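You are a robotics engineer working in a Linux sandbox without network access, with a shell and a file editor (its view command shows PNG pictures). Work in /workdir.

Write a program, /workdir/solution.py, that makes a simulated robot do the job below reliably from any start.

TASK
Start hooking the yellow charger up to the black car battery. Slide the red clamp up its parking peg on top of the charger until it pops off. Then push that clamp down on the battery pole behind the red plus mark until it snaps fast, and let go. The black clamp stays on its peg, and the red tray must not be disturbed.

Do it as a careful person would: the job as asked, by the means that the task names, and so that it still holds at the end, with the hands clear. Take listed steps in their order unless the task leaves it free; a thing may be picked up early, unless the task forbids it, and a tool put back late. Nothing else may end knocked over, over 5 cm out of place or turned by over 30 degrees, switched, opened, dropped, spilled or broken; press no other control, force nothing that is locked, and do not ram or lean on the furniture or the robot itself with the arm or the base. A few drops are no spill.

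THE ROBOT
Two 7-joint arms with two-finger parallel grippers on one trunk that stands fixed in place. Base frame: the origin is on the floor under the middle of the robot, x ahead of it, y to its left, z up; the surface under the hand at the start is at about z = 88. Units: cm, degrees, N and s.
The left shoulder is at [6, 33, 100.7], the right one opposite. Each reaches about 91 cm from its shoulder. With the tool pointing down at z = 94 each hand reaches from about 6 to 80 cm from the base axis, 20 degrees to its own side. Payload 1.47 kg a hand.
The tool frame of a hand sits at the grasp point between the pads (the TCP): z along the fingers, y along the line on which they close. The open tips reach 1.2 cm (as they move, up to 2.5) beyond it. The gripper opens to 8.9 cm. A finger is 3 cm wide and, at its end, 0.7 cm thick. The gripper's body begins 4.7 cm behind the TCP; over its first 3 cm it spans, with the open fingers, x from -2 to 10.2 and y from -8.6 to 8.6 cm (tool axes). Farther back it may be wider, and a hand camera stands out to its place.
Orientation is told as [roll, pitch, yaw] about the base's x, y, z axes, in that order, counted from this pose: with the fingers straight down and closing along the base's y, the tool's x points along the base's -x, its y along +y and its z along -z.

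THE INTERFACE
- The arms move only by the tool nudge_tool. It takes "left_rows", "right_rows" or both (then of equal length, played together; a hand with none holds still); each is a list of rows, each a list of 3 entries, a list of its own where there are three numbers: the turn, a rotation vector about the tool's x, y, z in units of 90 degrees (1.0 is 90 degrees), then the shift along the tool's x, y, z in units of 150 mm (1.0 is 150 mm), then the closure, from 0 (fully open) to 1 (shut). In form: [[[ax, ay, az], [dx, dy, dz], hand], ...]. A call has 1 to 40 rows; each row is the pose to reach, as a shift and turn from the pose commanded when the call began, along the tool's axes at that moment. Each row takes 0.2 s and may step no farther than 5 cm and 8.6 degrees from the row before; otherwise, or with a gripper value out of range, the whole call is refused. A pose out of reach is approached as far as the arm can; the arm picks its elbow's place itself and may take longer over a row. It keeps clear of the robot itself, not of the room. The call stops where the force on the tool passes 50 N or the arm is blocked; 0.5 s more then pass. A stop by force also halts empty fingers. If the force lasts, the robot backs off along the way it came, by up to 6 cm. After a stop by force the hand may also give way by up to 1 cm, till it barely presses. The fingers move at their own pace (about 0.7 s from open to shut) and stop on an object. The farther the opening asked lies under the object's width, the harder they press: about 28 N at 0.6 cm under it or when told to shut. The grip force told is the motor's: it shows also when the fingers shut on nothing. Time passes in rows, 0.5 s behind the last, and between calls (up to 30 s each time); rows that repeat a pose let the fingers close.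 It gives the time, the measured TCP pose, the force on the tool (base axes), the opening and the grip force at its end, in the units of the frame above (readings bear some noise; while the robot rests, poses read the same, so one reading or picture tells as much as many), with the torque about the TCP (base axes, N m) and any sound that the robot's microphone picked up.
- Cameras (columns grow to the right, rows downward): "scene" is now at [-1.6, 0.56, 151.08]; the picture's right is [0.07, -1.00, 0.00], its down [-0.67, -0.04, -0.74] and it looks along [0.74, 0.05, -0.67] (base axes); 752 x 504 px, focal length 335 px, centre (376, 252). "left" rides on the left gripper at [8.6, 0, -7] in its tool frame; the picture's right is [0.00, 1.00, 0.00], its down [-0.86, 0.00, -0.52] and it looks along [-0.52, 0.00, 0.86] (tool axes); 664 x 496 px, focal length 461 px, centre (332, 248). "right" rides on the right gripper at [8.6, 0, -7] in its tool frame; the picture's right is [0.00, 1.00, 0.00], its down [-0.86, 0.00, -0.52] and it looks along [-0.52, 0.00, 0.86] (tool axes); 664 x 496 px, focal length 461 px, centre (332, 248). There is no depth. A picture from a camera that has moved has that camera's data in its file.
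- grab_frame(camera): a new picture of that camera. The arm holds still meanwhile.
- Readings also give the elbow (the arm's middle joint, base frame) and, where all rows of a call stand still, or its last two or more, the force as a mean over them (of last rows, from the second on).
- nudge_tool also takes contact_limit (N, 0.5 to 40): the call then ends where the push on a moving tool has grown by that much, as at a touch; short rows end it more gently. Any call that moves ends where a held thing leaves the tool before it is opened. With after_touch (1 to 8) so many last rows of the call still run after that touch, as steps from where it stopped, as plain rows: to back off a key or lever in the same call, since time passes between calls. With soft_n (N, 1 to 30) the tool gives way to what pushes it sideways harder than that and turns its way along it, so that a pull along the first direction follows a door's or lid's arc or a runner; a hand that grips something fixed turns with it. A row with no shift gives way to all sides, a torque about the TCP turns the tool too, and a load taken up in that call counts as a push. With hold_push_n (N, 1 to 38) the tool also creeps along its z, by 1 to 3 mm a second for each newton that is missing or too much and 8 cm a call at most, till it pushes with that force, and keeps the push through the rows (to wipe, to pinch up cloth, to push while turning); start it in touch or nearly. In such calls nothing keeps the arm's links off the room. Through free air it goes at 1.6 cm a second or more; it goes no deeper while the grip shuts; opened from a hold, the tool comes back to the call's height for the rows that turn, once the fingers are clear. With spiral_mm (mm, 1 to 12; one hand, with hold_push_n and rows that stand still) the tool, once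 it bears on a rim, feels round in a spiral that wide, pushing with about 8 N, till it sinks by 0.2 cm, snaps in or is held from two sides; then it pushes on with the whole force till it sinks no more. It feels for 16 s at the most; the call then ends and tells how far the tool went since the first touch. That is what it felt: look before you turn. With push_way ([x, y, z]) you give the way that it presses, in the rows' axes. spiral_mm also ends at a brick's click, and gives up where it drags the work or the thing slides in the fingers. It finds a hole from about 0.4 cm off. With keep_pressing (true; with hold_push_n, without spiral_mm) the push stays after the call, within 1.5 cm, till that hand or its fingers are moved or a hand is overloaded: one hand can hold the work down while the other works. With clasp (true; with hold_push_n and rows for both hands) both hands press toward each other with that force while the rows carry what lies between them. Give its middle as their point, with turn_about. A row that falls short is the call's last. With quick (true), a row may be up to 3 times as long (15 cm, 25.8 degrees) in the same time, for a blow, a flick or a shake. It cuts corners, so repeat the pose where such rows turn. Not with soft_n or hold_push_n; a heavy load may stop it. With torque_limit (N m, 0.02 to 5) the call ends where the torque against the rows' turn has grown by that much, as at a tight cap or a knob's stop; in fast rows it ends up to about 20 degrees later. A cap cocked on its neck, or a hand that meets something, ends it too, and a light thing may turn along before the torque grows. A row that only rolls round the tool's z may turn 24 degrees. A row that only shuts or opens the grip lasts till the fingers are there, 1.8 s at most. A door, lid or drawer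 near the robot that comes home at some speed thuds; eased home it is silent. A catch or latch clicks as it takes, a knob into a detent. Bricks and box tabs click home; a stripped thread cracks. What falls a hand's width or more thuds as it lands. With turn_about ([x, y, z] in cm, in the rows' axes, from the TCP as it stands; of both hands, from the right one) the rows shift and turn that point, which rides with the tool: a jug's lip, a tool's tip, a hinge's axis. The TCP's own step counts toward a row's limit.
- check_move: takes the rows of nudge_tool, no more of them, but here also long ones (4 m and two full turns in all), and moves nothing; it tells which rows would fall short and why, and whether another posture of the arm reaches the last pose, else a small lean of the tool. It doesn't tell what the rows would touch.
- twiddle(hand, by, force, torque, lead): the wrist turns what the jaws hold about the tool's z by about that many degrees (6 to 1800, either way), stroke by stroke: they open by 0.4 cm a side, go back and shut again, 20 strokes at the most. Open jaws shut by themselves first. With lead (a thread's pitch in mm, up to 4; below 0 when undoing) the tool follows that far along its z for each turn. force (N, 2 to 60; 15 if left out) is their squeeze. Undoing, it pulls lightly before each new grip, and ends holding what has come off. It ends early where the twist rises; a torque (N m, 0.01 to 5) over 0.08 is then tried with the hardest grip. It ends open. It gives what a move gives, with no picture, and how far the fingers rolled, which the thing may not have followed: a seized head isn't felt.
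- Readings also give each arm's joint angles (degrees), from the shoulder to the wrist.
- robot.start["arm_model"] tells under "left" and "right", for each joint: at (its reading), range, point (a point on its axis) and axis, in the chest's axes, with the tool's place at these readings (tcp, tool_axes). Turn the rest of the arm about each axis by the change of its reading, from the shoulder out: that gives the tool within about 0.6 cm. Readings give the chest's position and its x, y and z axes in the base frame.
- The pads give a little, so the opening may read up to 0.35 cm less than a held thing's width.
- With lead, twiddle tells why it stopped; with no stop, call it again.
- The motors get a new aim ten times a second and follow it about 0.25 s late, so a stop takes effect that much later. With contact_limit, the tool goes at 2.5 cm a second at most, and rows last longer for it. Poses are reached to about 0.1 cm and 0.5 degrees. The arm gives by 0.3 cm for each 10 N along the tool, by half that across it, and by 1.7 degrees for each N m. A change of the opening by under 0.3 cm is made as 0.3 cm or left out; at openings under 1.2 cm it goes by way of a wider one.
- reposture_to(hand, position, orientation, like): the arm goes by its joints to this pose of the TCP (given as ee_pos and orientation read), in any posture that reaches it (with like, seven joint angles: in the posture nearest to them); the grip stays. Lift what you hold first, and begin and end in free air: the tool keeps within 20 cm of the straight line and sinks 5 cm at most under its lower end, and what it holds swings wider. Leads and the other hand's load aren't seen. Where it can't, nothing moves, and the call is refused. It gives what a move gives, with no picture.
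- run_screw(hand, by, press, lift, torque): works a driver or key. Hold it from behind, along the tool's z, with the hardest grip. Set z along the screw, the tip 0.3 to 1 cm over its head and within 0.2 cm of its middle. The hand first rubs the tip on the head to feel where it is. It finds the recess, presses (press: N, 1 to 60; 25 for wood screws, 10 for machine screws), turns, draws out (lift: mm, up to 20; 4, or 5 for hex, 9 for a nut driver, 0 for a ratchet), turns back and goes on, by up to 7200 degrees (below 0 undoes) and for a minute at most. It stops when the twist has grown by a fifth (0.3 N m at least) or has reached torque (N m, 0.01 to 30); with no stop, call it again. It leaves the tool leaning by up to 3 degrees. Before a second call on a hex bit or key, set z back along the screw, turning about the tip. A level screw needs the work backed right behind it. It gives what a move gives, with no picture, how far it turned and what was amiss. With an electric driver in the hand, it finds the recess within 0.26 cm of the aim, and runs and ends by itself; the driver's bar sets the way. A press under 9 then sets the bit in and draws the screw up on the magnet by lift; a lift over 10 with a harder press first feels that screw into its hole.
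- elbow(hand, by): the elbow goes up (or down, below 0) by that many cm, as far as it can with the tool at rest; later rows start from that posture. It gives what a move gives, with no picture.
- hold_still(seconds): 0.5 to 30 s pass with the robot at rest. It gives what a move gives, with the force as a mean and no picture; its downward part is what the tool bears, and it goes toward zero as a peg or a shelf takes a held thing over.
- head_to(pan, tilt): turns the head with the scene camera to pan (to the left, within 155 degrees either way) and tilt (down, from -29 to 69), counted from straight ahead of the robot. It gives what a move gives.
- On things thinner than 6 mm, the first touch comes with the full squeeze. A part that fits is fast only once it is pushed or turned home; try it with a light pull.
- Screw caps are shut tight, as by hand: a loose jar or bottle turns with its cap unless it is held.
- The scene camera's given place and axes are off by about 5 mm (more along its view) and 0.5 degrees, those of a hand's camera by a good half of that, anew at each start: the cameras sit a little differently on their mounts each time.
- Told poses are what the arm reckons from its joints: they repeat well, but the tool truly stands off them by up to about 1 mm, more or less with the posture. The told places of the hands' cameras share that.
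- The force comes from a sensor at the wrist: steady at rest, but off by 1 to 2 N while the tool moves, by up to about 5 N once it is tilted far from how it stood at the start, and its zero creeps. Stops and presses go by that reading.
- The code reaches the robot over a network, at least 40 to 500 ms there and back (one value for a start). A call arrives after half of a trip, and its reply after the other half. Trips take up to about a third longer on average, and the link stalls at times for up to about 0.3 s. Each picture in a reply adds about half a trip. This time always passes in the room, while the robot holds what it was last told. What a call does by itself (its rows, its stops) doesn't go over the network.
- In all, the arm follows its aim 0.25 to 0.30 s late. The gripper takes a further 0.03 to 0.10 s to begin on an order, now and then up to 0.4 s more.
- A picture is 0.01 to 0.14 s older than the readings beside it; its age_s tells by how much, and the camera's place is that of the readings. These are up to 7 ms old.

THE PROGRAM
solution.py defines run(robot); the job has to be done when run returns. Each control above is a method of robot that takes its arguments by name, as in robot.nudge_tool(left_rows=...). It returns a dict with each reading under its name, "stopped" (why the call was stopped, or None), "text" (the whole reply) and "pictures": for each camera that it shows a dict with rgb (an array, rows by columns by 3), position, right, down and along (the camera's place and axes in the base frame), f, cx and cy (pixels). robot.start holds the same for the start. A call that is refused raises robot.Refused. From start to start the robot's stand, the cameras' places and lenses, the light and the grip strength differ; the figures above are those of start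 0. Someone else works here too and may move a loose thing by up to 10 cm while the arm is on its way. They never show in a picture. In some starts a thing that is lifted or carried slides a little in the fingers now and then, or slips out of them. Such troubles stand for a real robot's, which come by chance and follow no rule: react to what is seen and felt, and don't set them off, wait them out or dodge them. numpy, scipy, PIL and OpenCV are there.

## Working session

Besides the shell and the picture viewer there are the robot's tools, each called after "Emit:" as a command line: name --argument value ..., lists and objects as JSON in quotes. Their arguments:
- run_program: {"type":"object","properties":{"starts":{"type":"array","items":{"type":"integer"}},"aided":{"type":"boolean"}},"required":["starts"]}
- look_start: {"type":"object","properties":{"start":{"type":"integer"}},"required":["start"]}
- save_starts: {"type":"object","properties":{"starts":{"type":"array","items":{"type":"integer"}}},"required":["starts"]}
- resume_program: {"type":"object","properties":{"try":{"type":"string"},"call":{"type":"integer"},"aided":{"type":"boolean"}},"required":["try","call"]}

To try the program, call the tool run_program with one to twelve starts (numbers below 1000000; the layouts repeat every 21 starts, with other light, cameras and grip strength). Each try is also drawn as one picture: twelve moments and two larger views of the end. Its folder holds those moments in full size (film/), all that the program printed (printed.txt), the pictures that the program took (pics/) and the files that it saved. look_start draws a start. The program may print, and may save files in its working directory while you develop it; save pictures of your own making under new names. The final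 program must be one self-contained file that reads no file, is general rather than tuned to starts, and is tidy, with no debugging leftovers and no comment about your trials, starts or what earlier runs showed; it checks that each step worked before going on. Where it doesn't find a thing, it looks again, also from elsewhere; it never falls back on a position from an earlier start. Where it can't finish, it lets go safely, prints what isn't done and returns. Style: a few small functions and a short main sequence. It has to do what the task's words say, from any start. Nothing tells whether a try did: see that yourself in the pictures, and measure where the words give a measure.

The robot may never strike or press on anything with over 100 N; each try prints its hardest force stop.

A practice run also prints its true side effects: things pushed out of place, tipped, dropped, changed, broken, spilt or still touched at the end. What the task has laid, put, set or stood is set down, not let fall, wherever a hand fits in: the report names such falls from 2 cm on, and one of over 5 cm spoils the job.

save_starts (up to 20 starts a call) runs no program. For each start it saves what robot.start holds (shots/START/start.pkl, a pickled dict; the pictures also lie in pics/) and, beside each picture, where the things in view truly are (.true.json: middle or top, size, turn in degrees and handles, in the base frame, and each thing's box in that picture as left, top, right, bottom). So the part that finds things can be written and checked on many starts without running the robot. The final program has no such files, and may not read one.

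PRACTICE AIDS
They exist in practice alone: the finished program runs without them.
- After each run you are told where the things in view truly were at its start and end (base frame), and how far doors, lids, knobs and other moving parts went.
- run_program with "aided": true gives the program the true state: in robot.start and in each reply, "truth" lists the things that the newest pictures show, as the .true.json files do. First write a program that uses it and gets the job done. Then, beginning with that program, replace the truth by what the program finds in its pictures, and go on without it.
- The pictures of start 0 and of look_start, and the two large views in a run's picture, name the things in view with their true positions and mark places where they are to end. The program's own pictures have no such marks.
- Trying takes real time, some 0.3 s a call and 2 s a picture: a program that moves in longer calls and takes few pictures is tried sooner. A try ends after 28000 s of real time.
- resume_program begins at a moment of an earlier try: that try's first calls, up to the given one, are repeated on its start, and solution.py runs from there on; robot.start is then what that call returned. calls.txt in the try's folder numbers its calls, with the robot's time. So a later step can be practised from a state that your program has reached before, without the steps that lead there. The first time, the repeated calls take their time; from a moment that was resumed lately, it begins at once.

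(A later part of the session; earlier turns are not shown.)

View /tmp/z.png

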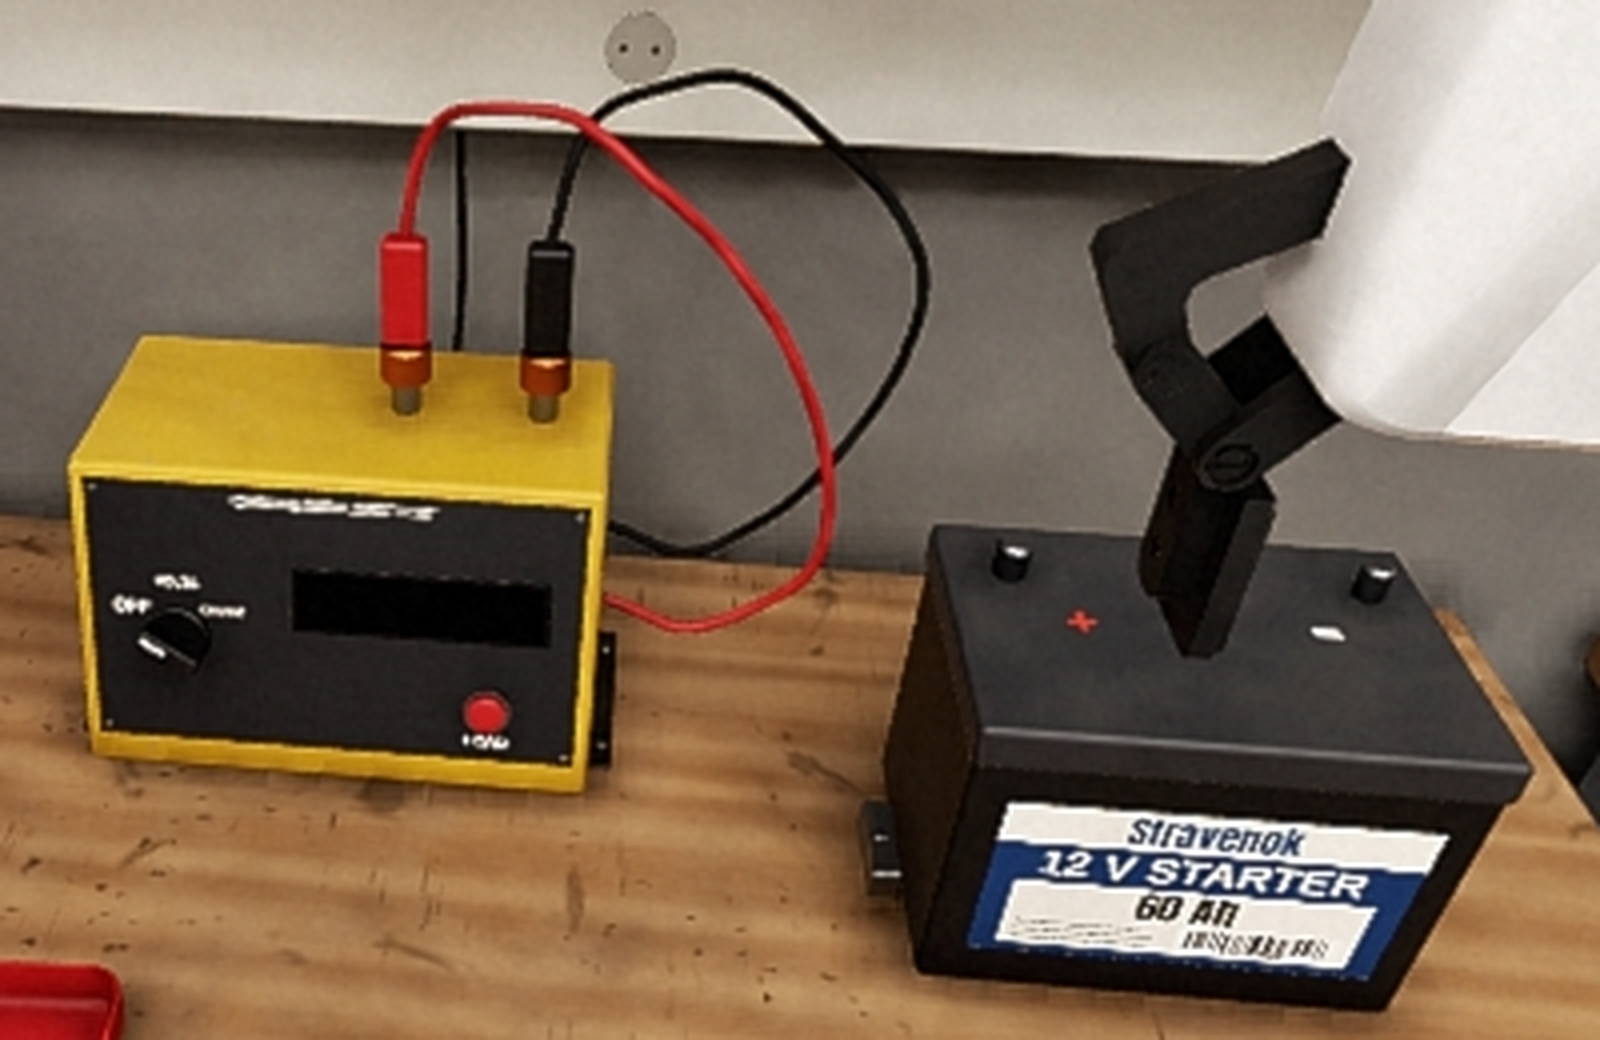

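```bash
mkdir -p /workdir/dev; cd /workdir/dev; cat > kin.py <<'E'
import numpy as np, pickle
from scipy.spatial.transform import Rotation as Rot
from scipy.optimize import least_squares
st=pickle.load(open('/workdir/shots/0/start.pkl','rb'))
def fk(hand,q,pts=False):
    m=st['arm_model'][hand]
    R=np.eye(3);t=np.zeros(3);P=[]
    for a,p,ax,qq in zip(m['at'],m['point'],m['axis'],q):
        P.append(R@np.array(p)+t+[0,0,100.7])
        r=Rot.from_rotvec(np.array(ax)/np.linalg.norm(ax)*np.radians(qq-a)).as_matrix()
        t=R@(np.array(p)-r@np.array(p))+t; R=R@r
    p=R@np.array(m['tcp'])+t+[0,0,100.7]; A=R@np.array(m['tool_axes']).T
    return (p,A,P) if pts else (p,A)
def frame(yaw,tilt):
    t=np.radians(tilt)
    A=np.array([[np.sin(t),0,np.cos(t)],[0,-1,0],[np.cos(t),0,-np.sin(t)]]).T
    return Rot.from_euler('z',yaw,degrees=True).as_matrix()@A
def ik(hand,p,A,q0):
    rg=np.array(st['arm_model'][hand]['range'])
    def res(q):
        pp,AA=fk(hand,q)
        return np.r_[pp-p,20*Rot.from_matrix(AA@A.T).as_rotvec(),0.0005*(q-q0)]
    s=least_squares(res,q0,bounds=(rg[:,0],rg[:,1]))
    return s.x,np.abs(s.fun[:6]).max()
if __name__=='__main__':
    np.set_printoptions(precision=1,suppress=True,linewidth=150)
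    q0=np.array([10,30,0,90,0,0,0.])
    for tilt in (0,15,25,40):
      for p,yaw in [((84.6,17,114),0),((84.6,17,120),0),((79.6,12,114),0),((60,17,122),0),((73.6,-16,112.5),-30),((73.6,-16,117),-30),((68.6,-21,112.5),-30),((68.6,-21,112.5),-20)]:
        q,e=ik('left',np.array(p),frame(yaw,tilt),q0)
        P=fk('left',q,True)[2]
        print(tilt,p,yaw,q,round(e,2),'elbow',P[3],'wrist',P[5])
    for p,yaw,tilt in [((55,-35,120),45,20),((50,-25,125),20,20),((45,-25,125),20,20),((60,-40,115),60,0)]:
        q,e=ik('right',np.array(p),frame(yaw,tilt),q0)
        P=fk('right',q,True)[2]
        print(tilt,p,yaw,q,round(e,2),'elbow',P[3],'wrist',P[5])
E
python3 kin.py
```

```text
0 (84.6, 17, 114) 0 [ 30.4  44.2 -18.4  79.8  31.8 -32.7 -14.3] 0.0 elbow [ 27.6  22.3 118.2] wrist [ 59.9  15.1 106.6]
0 (84.6, 17, 120) 0 [ 37.9  42.3 -32.2  77.2  32.  -23.4  -8.3] 0.0 elbow [ 25.9  21.1 119.4] wrist [ 59.9  15.9 112.5]
0 (79.6, 12, 114) 0 [ 36.2  38.7 -13.8  87.2  42.2 -39.1 -25.7] 0.0 elbow [ 24.7  20.8 120.4] wrist [ 54.9   8.7 107.2]
0 (60, 17, 122) 0 [ 20.3  -3.   14.4 129.7  49.5 -48.5 -36.9] 0.0 elbow [  8.9  30.6 130.2] wrist [ 35.3  12.4 115.9]
0 (73.6, -16, 112.5) -30 [ 43.8  49.9  -6.9  70.6  18.5 -30.8 -10.7] 0.0 elbow [ 25.   15.6 115.6] wrist [ 51.5  -4.9 105. ]
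0 (73.6, -16, 117) -30 [ 46.7  47.1 -12.6  68.6  19.2 -25.   -8.2] 0.0 elbow [ 23.9  15.6 116.9] wrist [ 51.7  -4.6 109.5]
0 (68.6, -21, 112.5) -30 [ 55.6  50.4 -13.9  70.3  33.2 -31.  -18.2] 0.0 elbow [ 21.6  12.4 115.4] wrist [ 46.  -10.7 105.3]
0 (68.6, -21, 112.5) -20 [ 58.2  66.8 -13.1  31.6  89.4 -31.9 -75.2] 0.1 elbow [ 22.3   9.  107.6] wrist [ 42.9 -19.3 110.5]
15 (84.6, 17, 114) 0 [ 41.8  40.  -39.8  83.2  13.8  -8.8  12.2] 0.0 elbow [ 24.6  20.9 120.6] wrist [ 58.8  18.6 113.2]
15 (84.6, 17, 120) 0 [ 39.5  36.2 -39.1  77.4   2.3  -0.8  20.4] 0.0 elbow [ 24.   22.5 121.9] wrist [ 58.9  19.6 119.5]
15 (79.6, 12, 114) 0 [ 61.2  39.3 -54.9  93.4  20.5  -9.4  13.3] 0.0 elbow [ 19.8  16.8 121.5] wrist [ 53.9  13.8 113.3]
15 (60, 17, 122) 0 [ -5.8 -18.3  17.3 122.7 -83.8   9.   91.8] 0.0 elbow [  1.7  31.  130.1] wrist [ 36.2  24.6 128.6]
15 (73.6, -16, 112.5) -30 [ 50.   43.3 -20.4  73.2   6.6  -9.    8. ] 0.0 elbow [ 22.6  16.  118.7] wrist [ 51.8  -2.2 111.6]
15 (73.6, -16, 117) -30 [ 48.3  41.  -19.4  68.9   0.   -2.9  13. ] 0.0 elbow [ 22.6  17.  119.5] wrist [ 52.2  -1.6 116.2]
15 (68.6, -21, 112.5) -30 [ 65.6  44.9 -35.8  75.7  10.9  -7.6  14.9] 0.0 elbow [ 18.6  12.7 118.4] wrist [ 47.3  -6.4 111.8]
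15 (68.6, -21, 112.5) -20 [ 77.2  53.6 -57.6  73.1   7.8   1.4  36.8] 0.0 elbow [ 15.9   9.4 115.8] wrist [ 46.3  -8.  113. ]
25 (84.6, 17, 114) 0 [ 32.9  34.9 -29.1  78.1  -5.1   6.8  23.2] 0.0 elbow [ 24.6  24.  122.1] wrist [ 59.3  20.  118.1]
25 (84.6, 17, 120) 0 [ 27.2  32.8 -21.7  69.4 -10.1  16.1  23.8] 0.0 elbow [ 24.7  25.6 122.7] wrist [ 59.3  20.1 124.1]
25 (79.6, 12, 114) 0 [ 52.8  31.3 -45.8  89.2  -6.2   5.2  30.8] 0.0 elbow [ 20.1  20.7 123.8] wrist [ 54.5  15.9 118.5]
25 (60, 17, 122) 0 [-20.6 -21.8  33.3 125.2 -24.9  11.   39.7] 0.0 elbow [  0.7  27.9 129.5] wrist [ 35.2  21.9 127.1]
25 (73.6, -16, 112.5) -30 [ 43.3  40.9 -11.6  67.7  -6.7   7.4  15.4] 0.0 elbow [ 23.5  17.9 119.5] wrist [ 52.6  -1.5 116.3]
25 (73.6, -16, 117) -30 [40.9 40.2 -8.  61.1 -8.7 14.5 15.1] 0.0 elbow [ 23.8  18.6 119.7] wrist [ 52.5  -1.6 120.8]
25 (68.6, -21, 112.5) -30 [ 55.5  40.1 -22.1  70.2  -9.6   8.1  25.7] 0.0 elbow [ 20.4  15.5 120. ] wrist [ 48.4  -5.5 116.7]
25 (68.6, -21, 112.5) -20 [ 64.1  44.  -35.4  66.  -15.6  16.   43.6] 0.0 elbow [ 19.   13.2 118.8] wrist [ 47.2  -7.6 117.9]
40 (84.6, 17, 114) 0 [ 20.1  37.2 -11.2  60.5  -7.2  34.2  18.3] 0.0 elbow [ 26.8  26.5 120.9] wrist [ 61.1  19.4 124.3]
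40 (84.6, 17, 120) 0 [17.8 42.1 -9.2 42.1 -6.  47.3 15.9] 0.0 elbow [ 28.6  26.6 119. ] wrist [ 61.   19.1 130.3]
40 (79.6, 12, 114) 0 [ 29.   28.1 -14.7  74.4 -14.8  31.1  28.3] 0.0 elbow [ 22.7  25.3 124.1] wrist [ 56.4  15.6 124.7]
40 (60, 17, 122) 0 [  4.7 -14.2  13.8 112.4 -20.3  35.1  31.2] 0.0 elbow [  3.7  31.9 130.4] wrist [ 36.9  20.9 132.9]
40 (73.6, -16, 112.5) -30 [37.6 47.7 -1.7 45.1 -6.8 37.7 10.5] 0.0 elbow [ 26.1  17.7 116.5] wrist [ 53.8  -2.9 122.6]
40 (73.6, -16, 117) -30 [38.6 56.3 -6.8 22.9 -0.1 50.6  7.5] 0.19 elbow [ 27.7  16.5 112.6] wrist [ 53.3  -3.  126.7]
40 (68.6, -21, 112.5) -30 [ 45.   44.9  -5.1  49.5 -10.6  37.   18.6] 0.0 elbow [ 23.6  16.1 117.7] wrist [ 49.4  -7.1 122.9]
40 (68.6, -21, 112.5) -20 [ 49.9  49.4 -13.   41.6 -13.6  44.2  31.3] 0.0 elbow [ 23.4  14.2 115.9] wrist [ 48.3  -9.4 123.4]
20 (55, -35, 120) 45 [ 56.8 -49.9 -56.  129.   18.3  31.8 -63.9] 0.0 elbow [ -1.6 -52.6 121.8] wrist [ 33.  -47.4 125.3]
20 (50, -25, 125) 20 [ 25.4 -44.3 -13.3 144.1   4.7   9.8 -14.8] 0.0 elbow [ -8.6 -41.3 125.3] wrist [ 25.2 -32.  126.5]
20 (45, -25, 125) 20 [ 21.4 -55.1  -9.  149.7   3.8  15.4 -11.9] 0.0 elbow [-13.3 -41.5 121.7] wrist [ 20.3 -32.3 126.4]
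0 (60, -40, 115) 60 [ -26.5    9.9   -9.2  109.5   88.7   95.6 -119.4] 0.0 elbow [ 14.7 -38.3 128.7] wrist [ 41.9 -58.1 118.7]
```

```bash
cd /workdir; cat > dev/lib.py <<'E'
import numpy as np, cv2, pickle
from scipy.spatial.transform import Rotation as Rot
DOWN=np.diag([-1.,1,-1])
UP=np.array([0,0,1.])
def axes_of(rpy): return Rot.from_euler('xyz',rpy,degrees=True).as_matrix()@DOWN
def rpy_of(A): return Rot.from_matrix(A@DOWN).as_euler('xyz',degrees=True).tolist()
def frame(yaw,tilt=0):
    t=np.radians(tilt)
    A=np.array([[np.sin(t),0,np.cos(t)],[0,-1,0],[np.cos(t),0,-np.sin(t)]]).T
    return Rot.from_euler('z',yaw,degrees=True).as_matrix()@A
class Bot:
    def __init__(s,robot):
        s.r=robot; s.last=robot.start; s.grip={'left':0.,'right':0.}; s.log=[]
    def call(s,name,**k):
        s.last=getattr(s.r,name)(**k) if name!='grab_frame' else s.last
        return s.last
    def pose(s,h): return np.array(s.last[h+'_ee_pos']),axes_of(s.last[h+'_orientation'])
    def rows(s,h,p,A,grip=None,step=3.,turn=6.,hold=0):
        p0,A0=s.pose(h)
        if A is None: A=A0
        d=A0.T@(np.array(p)-p0); w=Rot.from_matrix(A0.T@A).as_rotvec(degrees=True)
        n=max(1,int(np.ceil(max(np.linalg.norm(d)/step,np.linalg.norm(w)/turn))))
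        if grip is not None: s.grip[h]=grip
        return [[(w*min(1,i/n)/90).tolist(),(d*min(1,i/n)/15).tolist(),s.grip[h]] for i in range(1,n+1+hold)]
    def move(s,h,p,A=None,grip=None,step=3.,turn=6.,hold=0,**k):
        r=s.call('nudge_tool',**{h+'_rows':s.rows(h,p,A,grip,step,turn,hold)},**k)
        s.say(h,'move',np.round(p,2)); return r
    def say(s,h,*a):
        r=s.last
        print(*a,'| t',r['t'],r[h+'_ee_pos'],r[h+'_orientation'],'F',r[h+'_ft_force'],'T',r[h+'_ft_torque'],'w',r[h+'_grip_width'],r[h+'_finger_force'],r[h+'_joint angles'],'STOP',r['stopped'],list(r.get('pictures',{})))
    def look(s,c,tag=''):
        r=s.r.grab_frame(camera=c); p=r['pictures'][c]
        s.log.append((tag,c,p,{k:v for k,v in s.last.items() if k not in('pictures','arm_model')}))
        return p
    def save(s): pickle.dump(s.log,open('log.pkl','wb'))
E
cat dev/lib.py > solution.py; cat >> solution.py <<'E'
def run(robot):
    b=Bot(robot)
    print(robot.start.get('truth'))
    peg=np.array([79.6,12,109.]); pole=np.array([68.6,-21,107.5])
    r=b.call('reposture_to',hand='left',position=[52,14,122],orientation=rpy_of(frame(0,5)),like=[20,-10,10,135,10,-45,-10]); print(r['text'])
    b.look('left'); b.look('scene')
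    r=b.call('reposture_to',hand='right',position=[52,-36,120],orientation=rpy_of(frame(42,5)),like=[-20,10,0,110,60,60,-60]); print(r['text'])
    b.look('right'); b.look('scene')
    r=b.move('left',[66,12,114],frame(0,0)); print(r['text'])
    b.look('left')
    b.move('left',[72,12,114],frame(0,0),grip=0.35)
    b.look('left')
    b.move('left',[58,-12,118],frame(-30,0))
    b.look('left')
    b.move('left',[62,-17.2,114],frame(-30,0))
    b.look('left');b.look('right');b.look('scene')
    b.save()
E
```

```text
(no output)
```

Emit:
run_program --starts '[0]' --aided true

```text
start 0: the program ran to its end; ended at 18 s after 16 calls; force stops 0; side effects: none; picture: runs/003_start0/film.png
truly, at the start (base frame, cm): plus clamp peg middle [79.6, 12.0, 108.0], turned -90.0 degrees; battery plus pole middle [68.6, -21.0, 106.5], turned -90.0 degrees; minus clamp middle [79.6, 4.0, 113.3], turned -90.0 degrees; parts tray middle [42.6, 32.0, 89.5], turned -86.0 degrees
truly, at the end (base frame, cm): plus clamp peg middle [79.6, 12.0, 108.0], turned -90.0 degrees; battery plus pole middle [68.6, -21.0, 106.5], turned -90.0 degrees; minus clamp middle [79.6, 4.0, 113.3], turned -90.0 degrees; parts tray middle [42.6, 32.0, 89.5], turned -86.0 degrees; plus lead middle [75.4, -2.9, 113.0]; minus lead middle [82.1, -8.1, 112.9]; load test key middle [67.7, 6.0, 94.2], slid to -0.0 (shut 0.0, open 0.4); plus clamp middle [79.6, 12.0, 113.3], turned -90.0 degrees
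truly, parts that move: charger mode switch turns from 0 (shut) to 120 (open) degrees: 0 at the start, 0 to 0 on the way, 0 at the end; load test key slides from 0 (shut) to 4 (open) mm: -0 at the start, -0 to -0 on the way, -0 at the end
ght_finger_force: 0.1
right_joint angles: [39.1, -6.0, 2.1, 57.7, 0.3, 128.3, -138.5]
right_elbow: [7.52, -31.49, 130.4]
chest position: [-0.01, -0.01, 100.7]
chest axes: [[1.0, 0.0, 0.0], [0.0, 1.0, 0.0], [0.0, 0.0, 1.0]]
head pan, tilt: [3.8, 42.1]
t: 7.9
left_ee_pos: [52.0, 14.0, 122.01]
left_orientation: [-0.3, 85.0, 179.5]
left_ft_force: [-1.7, 0.8, 1.4]
left_ft_torque: [-0.01, 0.22, -0.07]
left_grip_width: 8.89
left_finger_force: 0.0
left_joint angles: [57.6, -11.6, -6.8, 131.6, 71.6, -54.5, -56.3]
left_elbow: [6.1, 33.98, 130.51]
right_ee_pos: [51.99, -36.06, 120.0]
right_orientation: [-0.6, 85.1, -138.4]
right_ft_force: [0.1, 0.5, -0.3]
right_ft_torque: [0.07, -0.04, -0.09]
right_grip_width: 8.89
right_finger_force: 0.1
right_joint angles: [23.0, -36.1, -39.5, 136.4, 75.3, 46.7, -107.0]
right_elbow: [-5.6, -41.49, 126.8]
chest position: [-0.01, -0.01, 100.7]
chest axes: [[1.0, -0.0001, 0.0], [0.0001, 1.0, 0.0], [0.0, 0.0, 1.0]]
head pan, tilt: [3.8, 42.1]
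move [ 66  12 114] | t 10.7 [66.01, 11.95, 114.03] [171.9, 89.9, -8.0] F [-1.6, 0.7, 1.8] T [0.0, 0.29, -0.1] w 8.89 0.1 [50.7, 18.6, -18.3, 119.8, 43.4, -53.0, -22.8] STOP None []
t: 10.7
left_ee_pos: [66.01, 11.95, 114.03]
left_orientation: [171.9, 89.9, -8.0]
left_ft_force: [-1.6, 0.7, 1.8]
left_ft_torque: [0.0, 0.29, -0.1]
left_grip_width: 8.89
left_finger_force: 0.1
left_joint angles: [50.7, 18.6, -18.3, 119.8, 43.4, -53.0, -22.8]
left_elbow: [16.21, 23.11, 126.9]
right_ee_pos: [51.97, -36.01, 119.98]
right_orientation: [-0.1, 85.1, -137.9]
right_ft_force: [-0.4, 0.4, -0.4]
right_ft_torque: [0.1, -0.06, -0.13]
right_grip_width: 8.89
right_finger_force: 0.0
right_joint angles: [22.9, -36.1, -39.4, 136.5, 75.4, 46.6, -107.0]
right_elbow: [-5.6, -41.49, 126.8]
left joints allow a turn about the tool's z of: [340.0, -210.0]
chest position: [-0.01, -0.02, 100.7]
chest axes: [[1.0, 0.0, 0.0], [0.0, 1.0, 0.0001], [0.0, -0.0001, 1.0]]
head pan, tilt: [3.8, 42.1]
move [ 72  12 114] | t 12.2 [71.98, 12.14, 113.94] [-172.2, 90.0, 8.0] F [-1.9, 0.7, 1.5] T [0.0, 0.25, -0.09] w 5.8 0.1 [46.2, 27.0, -19.5, 107.9, 40.8, -46.9, -20.7] STOP None []
move [ 58 -12 118] | t 15.3 [57.92, -12.01, 117.99] [-78.7, 90.0, 71.4] F [-2.0, 0.7, 1.4] T [0.09, 0.2, 0.11] w 5.8 0.0 [56.7, 18.7, -7.4, 111.2, 29.8, -42.8, -20.3] STOP None []
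move [ 62.  -17.2 114. ] | t 17.1 [62.04, -17.13, 114.17] [-117.3, 90.0, 32.4] F [-1.8, 0.3, 1.9] T [0.13, 0.27, 0.17] w 5.8 0.1 [55.7, 33.4, -7.5, 95.4, 29.7, -41.2, -18.9] STOP None []
```

```bash
cd /workdir; ls -R runs/003_start0; cat runs/003_start0/calls.txt; head -c 1500 runs/003_start0/printed.txt
```

```text
runs/003_start0:
calls.txt
film
film.png
log.pkl
pics
printed.txt
solution.py

runs/003_start0/film:
00_0s.png
01_0s.png
02_5s.png
03_5s.png
04_8s.png
05_8s.png
06_15s.png
07_15s.png
08_18s.png
09_18s.png
10_18s.png
11_18s.png

runs/003_start0/pics:
000_left.json
000_left.png
000_right.json
000_right.png
000_scene.json
000_scene.png
002_left.json
002_left.png
003_scene.json
003_scene.png
005_right.json
005_right.png
006_scene.json
006_scene.png
008_left.json
008_left.png
010_left.json
010_left.png
013_left.json
013_left.png
015_left.json
015_left.png
016_right.json
016_right.png
017_scene.json
017_scene.png
1 4.5 s reposture_to
2 4.8 s grab_frame
3 5.1 s grab_frame
4 7.9 s reposture_to
5 8.2 s grab_frame
6 8.5 s grab_frame
7 10.7 s nudge_tool
8 10.9 s grab_frame
9 12.2 s nudge_tool
10 12.4 s grab_frame
11 15.3 s nudge_tool
12 15.6 s grab_frame
13 17.1 s nudge_tool
14 17.3 s grab_frame
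15 17.6 s grab_frame
16 18.0 s grab_frame
[{'name': 'plus clamp peg', 'centre': [79.6, 12.0, 108.0], 'size': [1.8, 1.8, 2.0], 'yaw': -90.0, 'tilt': 0, 'foot_top_z': [107.0, 109.0]}, {'name': 'battery plus pole', 'centre': [68.6, -21.0, 106.5], 'size': [1.8, 1.8, 2.0], 'yaw': -90.0, 'tilt': 0, 'foot_top_z': [105.5, 107.5]}, {'name': 'minus clamp', 'centre': [79.6, 4.0, 113.3], 'size': [3.0, 3.0, 8.5], 'yaw': -90.0, 'tilt': 0, 'foot_top_z': [109.0, 117.6]}, {'name': 'parts tray', 'centre': [42.6, 32.0, 89.5], 'size': [20.0, 13.0, 3.0], 'yaw': -86.0, 'tilt': 0, 'foot_top_z': [88.0, 91.0]}]
t: 4.5
left_ee_pos: [52.01, 14.05, 121.99]
left_orientation: [0.0, 85.0, 179.8]
left_ft_force: [-1.4, 0.9, 1.8]
left_ft_torque: [0.0, 0.27, -0.08]
left_grip_width: 8.89
left_finger_force: 0.0
left_joint angles: [57.6, -11.6, -6.8, 131.7, 71.6, -54.5, -56.1]
left_elbow: [6.08, 34.01, 130.41]
right_ee_pos: [29.79, -11.82, 133.02]
right_orientation: [0.0, 0.0, -0.1]
right_ft_force: [-0.2, -0.1, 0.2]
right_ft_torque: [0.02, -0.02, 0.0]
right_grip_width: 8.89
right_finger_force: 0.1
right_joint angles: [39.1, -6.0, 2.1, 57.7, 0.3, 128.3, -138.5]
right_elbow: [7.52, -31.49, 130.4]
chest position: [-0.01, -0.01, 100.7]
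chest axes: [[1.0, 0.0, 0.0], [0.0, 1.0, 0.0], [0.0, 0.0, 1.0]]
head pan, tilt: [3.8, 42.1]
t: 7.9
left_ee_pos: [52.0, 14.0, 122.01]
left_orientation: [-0.3, 85.0, 179.5]
left_ft_force: [-1.7, 0.8, 1.4]
left_ft_torque: [-0.01, 0.22, -0.07]
left_grip_width: 8.89
left_finger_force: 0.0
left_joint angles: [57.6, -11.6, -6.8, 131.
```

View /workdir/runs/003_start0/film.png

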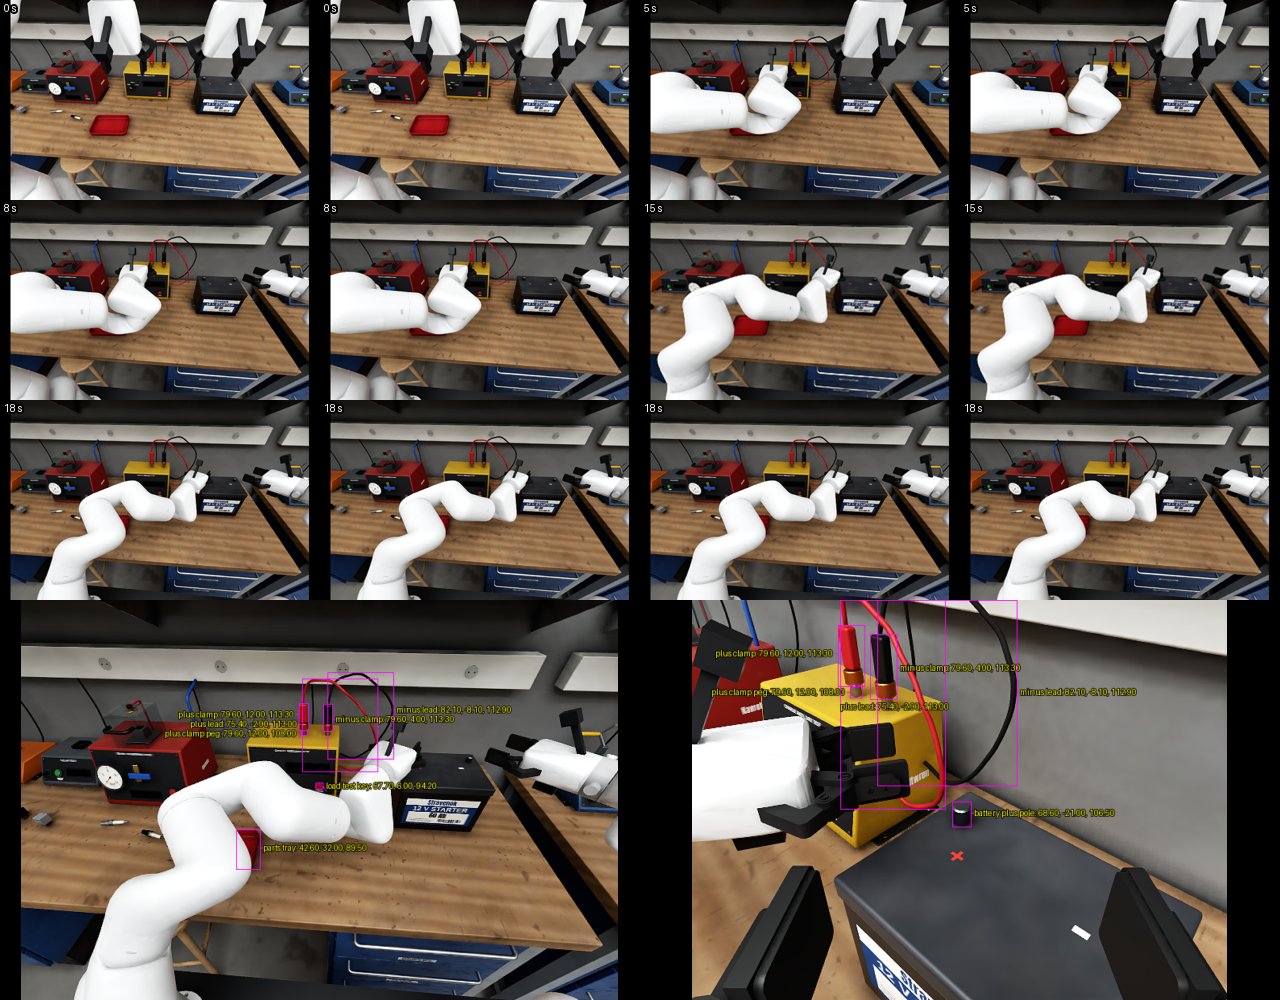

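```bash
cd /workdir; cat > dev/mont.py <<'E'
import sys,glob,os
from PIL import Image, ImageDraw
def mont(files,out,cols=2,scale=1.0):
    ims=[Image.open(f).convert('RGB') for f in files]
    w=int(max(i.width for i in ims)*scale); h=int(max(i.height for i in ims)*scale)
    M=Image.new('RGB',(w*cols,h*((len(ims)+cols-1)//cols)))
    for k,(f,i) in enumerate(zip(files,ims)):
        i=i.resize((int(i.width*scale),int(i.height*scale)),Image.LANCZOS)
        ImageDraw.Draw(i).text((4,4),'/'.join(f.split('/')[-3::2]),fill=(255,0,255)); M.paste(i,((k%cols)*w,(k//cols)*h))
    M.save(out)
if __name__=='__main__':
    mont(sys.argv[4:],sys.argv[1],int(sys.argv[2]),float(sys.argv[3]))
E
cd runs/003_start0/pics; python3 /workdir/dev/mont.py /tmp/a.png 2 1 002_left.png 008_left.png 010_left.png 013_left.png 015_left.png 005_right.png
```

```text
(no output)
```

View /tmp/a.png

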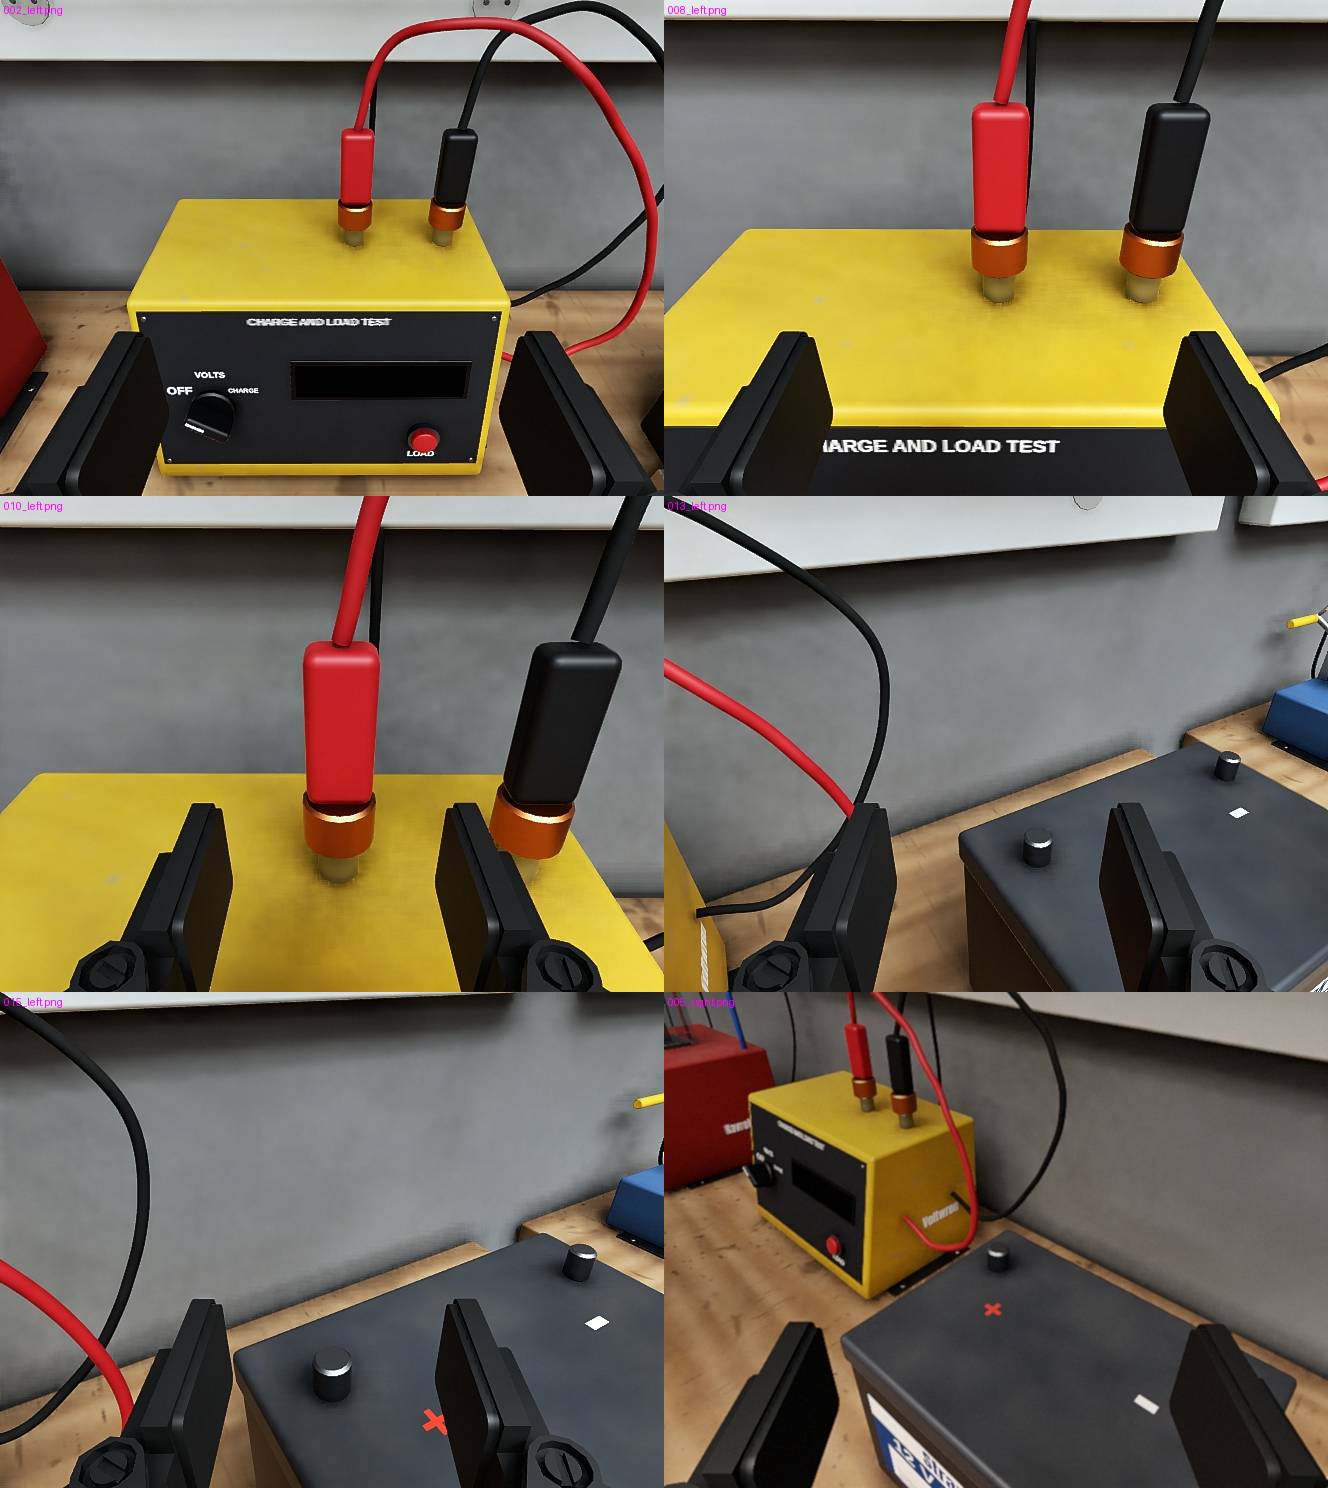

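```bash
cd /workdir; cat dev/lib.py > solution.py; cat >> solution.py <<'E'
def run(robot):
    b=Bot(robot)
    T={t['name']:t for t in robot.start['truth']}
    pole=np.array(T['battery plus pole']['centre'])+[0,0,1]; peg=pole+[11,33,1.5]
    r=b.call('reposture_to',hand='left',position=[52,14,122],orientation=rpy_of(frame(0,5)),like=[20,-10,10,135,10,-45,-10])
    r=b.call('reposture_to',hand='right',position=(pole+[-14,-14,8]).tolist(),orientation=rpy_of(frame(45,5)),like=[-20,10,0,110,60,60,-60])
    H=4.6
    b.move('left',peg+[-9,0,H],frame(0,0),grip=0.4)
    b.move('left',peg+[0.5,0,H],frame(0,0),step=1.5,hold=1)
    b.look('left');b.look('right')
    r=b.move('left',peg+[0.5,0,H],frame(0,0),grip=1.0,hold=5); print(r['text'])
    b.look('left');b.look('right')
    for dz in [.2,.4,.6,.8,1,1.5,2,3,5]:
        r=b.move('left',peg+[0.5,0,H+dz],frame(0,0),step=0.3,hold=2)
        print([l for l in r['text'].split('\n') if not l.startswith(('left_','right_','chest','head','t:'))])
    b.look('left');b.look('right')
    b.move('left',peg+[-10,0,H+5],frame(0,0),step=2)
    b.look('left');b.look('right')
    A=frame(-30,0); off=A[:,2]*0.5
    b.move('left',pole+off+[0,0,H+5],A,step=2)
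    b.look('left');b.look('right')
    b.move('left',pole+off+[0,0,H+1],A,step=1,hold=1)
    b.look('left');b.look('right')
    for dz in [.5,.2,0,-.2,-.4,-.6,-.8]:
        r=b.move('left',pole+off+[0,0,H+dz],A,step=0.3,hold=2)
        print([l for l in r['text'].split('\n') if not l.startswith(('left_','right_','chest','head','t:'))])
    b.look('left');b.look('right')
    r=b.move('left',pole+off+[0,0,H],A,step=0.3,hold=2)
    r=b.move('left',pole+off+[0,0,H+.2],A,step=0.3,hold=2)
    r=b.move('left',pole+off+[0,0,H],A,step=0.3,hold=2)
    r=b.move('left',pole+off+[0,0,H],A,grip=0.4,hold=4)
    r=b.move('left',pole-A[:,2]*10+[0,0,H],A)
    b.look('left');b.look('right');b.look('scene')
    b.save()
E
```

```text
(no output)
```

Emit:
run_program --starts '[0]' --aided true

```text
start 0: the program ran to its end; ended at 63 s after 46 calls; force stops 0; side effects: booster plus lead is still touched; picture: runs/004_start0/film.png
truly, at the start (base frame, cm): plus clamp peg middle [79.6, 12.0, 108.0], turned -90.0 degrees; battery plus pole middle [68.6, -21.0, 106.5], turned -90.0 degrees; minus clamp middle [79.6, 4.0, 113.3], turned -90.0 degrees; parts tray middle [42.6, 32.0, 89.5], turned -86.0 degrees
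truly, at the end (base frame, cm): plus clamp peg middle [79.6, 12.0, 108.0], turned -90.0 degrees; battery plus pole middle [68.6, -21.0, 106.5], turned -90.0 degrees; minus clamp middle [79.6, 4.0, 113.3], turned -90.0 degrees; parts tray middle [42.6, 32.0, 89.5], turned -86.0 degrees; plus lead middle [64.5, -16.8, 108.6]; plus clamp middle [68.6, -21.0, 111.8], turned -120.0 degrees; minus lead middle [82.1, -8.1, 112.9]; load test key middle [67.7, 6.0, 94.2], slid to -0.0 (shut 0.0, open 0.4); charger mode switch middle [68.0, 24.0, 97.5], turned to 0.0 degrees (shut 0.0, open 120.0)
truly, parts that move: charger mode switch turns from 0 (shut) to 120 (open) degrees: 0 at the start, 0 to 0 on the way, 0 at the end; load test key slides from 0 (shut) to 4 (open) mm: -0 at the start, -0 to -0 on the way, -0 at the end
 112.31] [128.1, 90.0, -82.9] F [-1.6, 0.1, 0.9] T [0.06, 0.19, 0.13] w 2.56 27.9 [52.6, 50.9, -9.6, 69.1, 30.7, -31.2, -19.2] STOP None []
["left joints allow a turn about the tool's z of: [360.0, -330.0]"]
move [ 69.03 -21.25 112.1 ] | t 45.6 [68.99, -21.26, 112.29] [-73.8, 89.8, 76.0] F [-1.5, 0.1, 2.8] T [0.04, 0.19, 0.1] w 2.56 27.9 [54.2, 51.5, -11.6, 68.0, 34.0, -30.7, -20.9] STOP None []
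["left joints allow a turn about the tool's z of: [360.0, -330.0]"]
move [ 69.03 -21.25 111.9 ] | t 47.2 [69.01, -21.24, 112.29] [177.0, 89.8, -33.2] F [-3.1, 0.0, 7.2] T [0.1, 0.31, 0.16] w 2.56 27.7 [53.9, 51.7, -11.2, 67.9, 33.4, -31.2, -20.4] STOP None []
["left joints allow a turn about the tool's z of: [360.0, -330.0]"]
move [ 69.03 -21.25 111.7 ] | t 48.8 [69.01, -21.21, 112.28] [145.2, 89.5, -64.6] F [-2.2, -0.3, 12.2] T [0.12, 0.3, 0.11] w 2.56 27.4 [54.2, 52.0, -11.6, 67.5, 34.4, -31.3, -20.6] STOP None []
["left joints allow a turn about the tool's z of: [360.0, -330.0]"]
move [ 69.03 -21.25 111.5 ] | t 50.6 [68.97, -21.22, 112.27] [178.8, 89.2, -31.0] F [-2.5, 0.4, 18.6] T [0.15, 0.36, 0.1] w 2.56 27.9 [54.2, 52.3, -11.5, 67.5, 34.0, -31.8, -20.5] STOP None []
["left joints allow a turn about the tool's z of: [360.0, -330.0]"]
move [ 69.03 -21.25 111.3 ] | t 52.6 [68.97, -21.26, 112.17] [175.9, 89.6, -34.3] F [0.7, -4.1, 26.4] T [0.32, 0.35, 0.18] w 2.56 27.5 [53.7, 52.0, -11.0, 67.8, 33.0, -31.5, -20.1] STOP None []
["left joints allow a turn about the tool's z of: [360.0, -330.0]", 'heard: snap']
move [ 69.03 -21.25 112.1 ] | t 54.8 [68.98, -21.26, 112.17] [179.1, 89.6, -31.1] F [-1.6, -3.0, 26.7] T [0.16, 0.32, 0.19] w 2.56 28.0 [53.7, 52.0, -10.9, 67.8, 32.9, -31.5, -20.0] STOP None []
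move [ 69.03 -21.25 112.3 ] | t 56.2 [68.98, -21.26, 112.17] [-179.7, 89.7, -29.7] F [-3.7, -0.6, 24.8] T [0.11, 0.02, 0.03] w 2.56 27.3 [54.2, 52.2, -11.6, 67.4, 34.1, -31.2, -20.6] STOP None []
move [ 69.03 -21.25 112.1 ] | t 57.6 [68.98, -21.26, 112.17] [-155.2, 89.9, -5.1] F [-4.1, -0.9, 24.4] T [-0.06, -0.24, 0.13] w 2.56 28.0 [54.3, 52.1, -11.7, 67.5, 34.3, -30.9, -20.8] STOP None []
move [ 69.03 -21.25 112.1 ] | t 59.4 [69.89, -20.31, 111.33] [30.7, 88.9, -178.6] F [2.4, 9.0, 18.9] T [-0.17, 0.45, 0.04] w 5.18 0.1 [53.3, 52.0, -11.4, 68.2, 34.2, -30.4, -20.2] STOP None []
move [ 59.94 -16.   112.1 ] | t 61.8 [59.48, -16.88, 110.44] [-27.1, 88.0, 122.5] F [-0.7, 1.1, 1.6] T [0.09, 0.18, 0.17] w 5.33 0.0 [56.6, 32.7, -5.8, 102.2, 30.3, -45.8, -19.0] STOP None []
```

```bash
cd /workdir; grep -v -E "^(left_|right_|chest|head|t:)" runs/004_start0/printed.txt | sed -e "s/\[\"left joints allow[^\"]*\"\]//" | grep -v '^$' | cut -c1-170; ls runs/004_start0/pics/*.png
```

```text
move [ 70.6  12.  113.6] | t 9.5 [70.62, 12.0, 113.54] [-99.5, 89.7, 80.2] F [-1.8, 1.1, 1.5] T [0.01, 0.26, -0.12] w 5.29 0.0 [45.7, 25.2, -17.6, 111.1, 40.4, -48.9, -21
move [ 80.1  12.  113.6] | t 12.0 [80.09, 12.01, 113.64] [114.4, 89.8, -65.6] F [-1.8, 0.8, 1.6] T [0.0, 0.27, -0.09] w 5.29 0.0 [39.6, 40.4, -19.9, 86.9, 41.0, -37.5, -2
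move [ 80.1  12.  113.6] | t 14.6 [80.07, 11.91, 113.64] [116.1, 89.9, -63.9] F [-1.3, -1.5, 1.7] T [0.04, 0.25, -0.12] w 2.56 28.0 [39.7, 40.5, -19.9, 86.9, 41.1, -37.5,
left joints allow a turn about the tool's z of: [360.0, -330.0]
move [ 80.1  12.  113.8] | t 16.8 [80.07, 11.91, 113.64] [107.4, 90.0, -72.7] F [-4.0, -0.8, 0.8] T [0.04, 0.27, -0.17] w 2.56 27.9 [39.7, 40.4, -20.0, 86.9, 41.1, -37.4,
move [ 80.1  12.  114. ] | t 18.3 [80.08, 11.98, 113.98] [166.2, 89.6, -13.6] F [-2.5, -1.1, 2.0] T [-0.01, 0.41, 0.01] w 2.56 27.8 [40.1, 40.6, -20.4, 86.4, 42.0, -37.4,
["left joints allow a turn about the tool's z of: [360.0, -330.0]", 'heard: pop']
move [ 80.1  12.  114.2] | t 19.7 [80.24, 12.2, 114.38] [2.0, 89.5, -177.7] F [-1.6, 0.8, 0.7] T [0.0, 0.25, -0.1] w 2.56 27.5 [40.4, 39.9, -21.0, 86.0, 43.1, -35.6, -22.
move [ 80.1  12.  114.4] | t 21.1 [80.04, 11.97, 114.39] [-25.7, 90.0, 153.7] F [-1.8, 0.6, 0.8] T [0.02, 0.26, -0.06] w 2.56 28.4 [39.9, 39.6, -20.2, 86.9, 41.3, -36.6, 
move [ 80.1  12.  114.6] | t 22.6 [80.13, 12.0, 114.56] [-84.3, 90.0, 95.8] F [-1.9, 0.6, 0.7] T [0.01, 0.25, -0.05] w 2.56 28.4 [40.6, 40.1, -21.0, 85.8, 43.1, -36.1, -2
move [ 80.1  12.  115.1] | t 24.2 [80.04, 11.98, 115.14] [-73.0, 90.0, 107.1] F [-1.9, 0.7, 0.7] T [0.02, 0.25, -0.07] w 2.56 27.9 [41.0, 39.6, -21.4, 85.7, 43.8, -35.5, 
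move [ 80.1  12.  115.6] | t 25.8 [80.11, 12.0, 115.58] [-79.8, 90.0, 100.3] F [-1.8, 0.6, 0.6] T [0.02, 0.24, -0.06] w 2.56 27.8 [41.2, 39.5, -21.8, 85.2, 44.4, -34.9, -
move [ 80.1  12.  116.6] | t 27.8 [80.12, 11.96, 116.65] [-90.7, 90.0, 89.4] F [-1.9, 0.7, 0.4] T [0.02, 0.22, -0.08] w 2.56 27.3 [41.9, 39.0, -22.7, 84.3, 45.8, -33.5, -
move [ 80.1  12.  118.6] | t 30.4 [80.08, 12.08, 118.52] [-100.4, 90.0, 79.3] F [-1.5, 0.9, 0.3] T [0.03, 0.21, -0.1] w 2.56 27.8 [42.4, 37.6, -23.7, 83.4, 46.8, -31.3, -
move [ 69.6  12.  118.6] | t 33.1 [69.61, 11.97, 118.64] [-129.4, 89.9, 50.7] F [-1.7, 0.7, 0.8] T [0.03, 0.29, -0.08] w 2.56 28.6 [50.4, 19.8, -20.6, 108.9, 47.1, -44.3,
move [ 69.03 -21.25 117.1 ] | t 37.9 [69.1, -21.28, 117.09] [-115.8, 90.0, 34.1] F [-1.8, 0.8, 0.8] T [0.12, 0.22, 0.15] w 2.56 27.8 [57.4, 49.8, -17.5, 63.8, 41.1, -24.0
move [ 69.03 -21.25 113.1 ] | t 40.4 [69.02, -21.25, 113.08] [31.2, 90.0, -178.9] F [-1.7, 0.8, 0.9] T [0.09, 0.21, 0.12] w 2.56 27.5 [54.7, 51.2, -12.3, 67.4, 35.3, -29.
move [ 69.03 -21.25 112.6 ] | t 42.8 [69.12, -21.26, 112.58] [118.8, 90.0, -89.7] F [-1.3, 0.9, 1.1] T [0.1, 0.23, 0.08] w 2.56 27.3 [55.2, 52.0, -13.0, 66.8, 36.5, -30.0
move [ 69.03 -21.25 112.3 ] | t 44.2 [68.98, -21.24, 112.31] [128.1, 90.0, -82.9] F [-1.6, 0.1, 0.9] T [0.06, 0.19, 0.13] w 2.56 27.9 [52.6, 50.9, -9.6, 69.1, 30.7, -31.2
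move [ 69.03 -21.25 112.1 ] | t 45.6 [68.99, -21.26, 112.29] [-73.8, 89.8, 76.0] F [-1.5, 0.1, 2.8] T [0.04, 0.19, 0.1] w 2.56 27.9 [54.2, 51.5, -11.6, 68.0, 34.0, -30.7,
move [ 69.03 -21.25 111.9 ] | t 47.2 [69.01, -21.24, 112.29] [177.0, 89.8, -33.2] F [-3.1, 0.0, 7.2] T [0.1, 0.31, 0.16] w 2.56 27.7 [53.9, 51.7, -11.2, 67.9, 33.4, -31.2
move [ 69.03 -21.25 111.7 ] | t 48.8 [69.01, -21.21, 112.28] [145.2, 89.5, -64.6] F [-2.2, -0.3, 12.2] T [0.12, 0.3, 0.11] w 2.56 27.4 [54.2, 52.0, -11.6, 67.5, 34.4, -31
move [ 69.03 -21.25 111.5 ] | t 50.6 [68.97, -21.22, 112.27] [178.8, 89.2, -31.0] F [-2.5, 0.4, 18.6] T [0.15, 0.36, 0.1] w 2.56 27.9 [54.2, 52.3, -11.5, 67.5, 34.0, -31.
move [ 69.03 -21.25 111.3 ] | t 52.6 [68.97, -21.26, 112.17] [175.9, 89.6, -34.3] F [0.7, -4.1, 26.4] T [0.32, 0.35, 0.18] w 2.56 27.5 [53.7, 52.0, -11.0, 67.8, 33.0, -31
["left joints allow a turn about the tool's z of: [360.0, -330.0]", 'heard: snap']
move [ 69.03 -21.25 112.1 ] | t 54.8 [68.98, -21.26, 112.17] [179.1, 89.6, -31.1] F [-1.6, -3.0, 26.7] T [0.16, 0.32, 0.19] w 2.56 28.0 [53.7, 52.0, -10.9, 67.8, 32.9, -3
move [ 69.03 -21.25 112.3 ] | t 56.2 [68.98, -21.26, 112.17] [-179.7, 89.7, -29.7] F [-3.7, -0.6, 24.8] T [0.11, 0.02, 0.03] w 2.56 27.3 [54.2, 52.2, -11.6, 67.4, 34.1, -
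move [ 69.03 -21.25 112.1 ] | t 57.6 [68.98, -21.26, 112.17] [-155.2, 89.9, -5.1] F [-4.1, -0.9, 24.4] T [-0.06, -0.24, 0.13] w 2.56 28.0 [54.3, 52.1, -11.7, 67.5, 34.3, 
move [ 69.03 -21.25 112.1 ] | t 59.4 [69.89, -20.31, 111.33] [30.7, 88.9, -178.6] F [2.4, 9.0, 18.9] T [-0.17, 0.45, 0.04] w 5.18 0.1 [53.3, 52.0, -11.4, 68.2, 34.2, -30.
move [ 59.94 -16.   112.1 ] | t 61.8 [59.48, -16.88, 110.44] [-27.1, 88.0, 122.5] F [-0.7, 1.1, 1.6] T [0.09, 0.18, 0.17] w 5.33 0.0 [56.6, 32.7, -5.8, 102.2, 30.3, -45.8
runs/004_start0/pics/000_left.png
runs/004_start0/pics/000_right.png
runs/004_start0/pics/000_scene.png
runs/004_start0/pics/006_left.png
runs/004_start0/pics/008_right.png
runs/004_start0/pics/010_left.png
runs/004_start0/pics/011_right.png
runs/004_start0/pics/024_left.png
runs/004_start0/pics/025_right.png
runs/004_start0/pics/027_left.png
runs/004_start0/pics/028_right.png
runs/004_start0/pics/031_left.png
runs/004_start0/pics/032_right.png
runs/004_start0/pics/034_left.png
runs/004_start0/pics/035_right.png
runs/004_start0/pics/045_left.png
runs/004_start0/pics/046_right.png
runs/004_start0/pics/054_left.png
runs/004_start0/pics/055_right.png
runs/004_start0/pics/056_scene.png
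```

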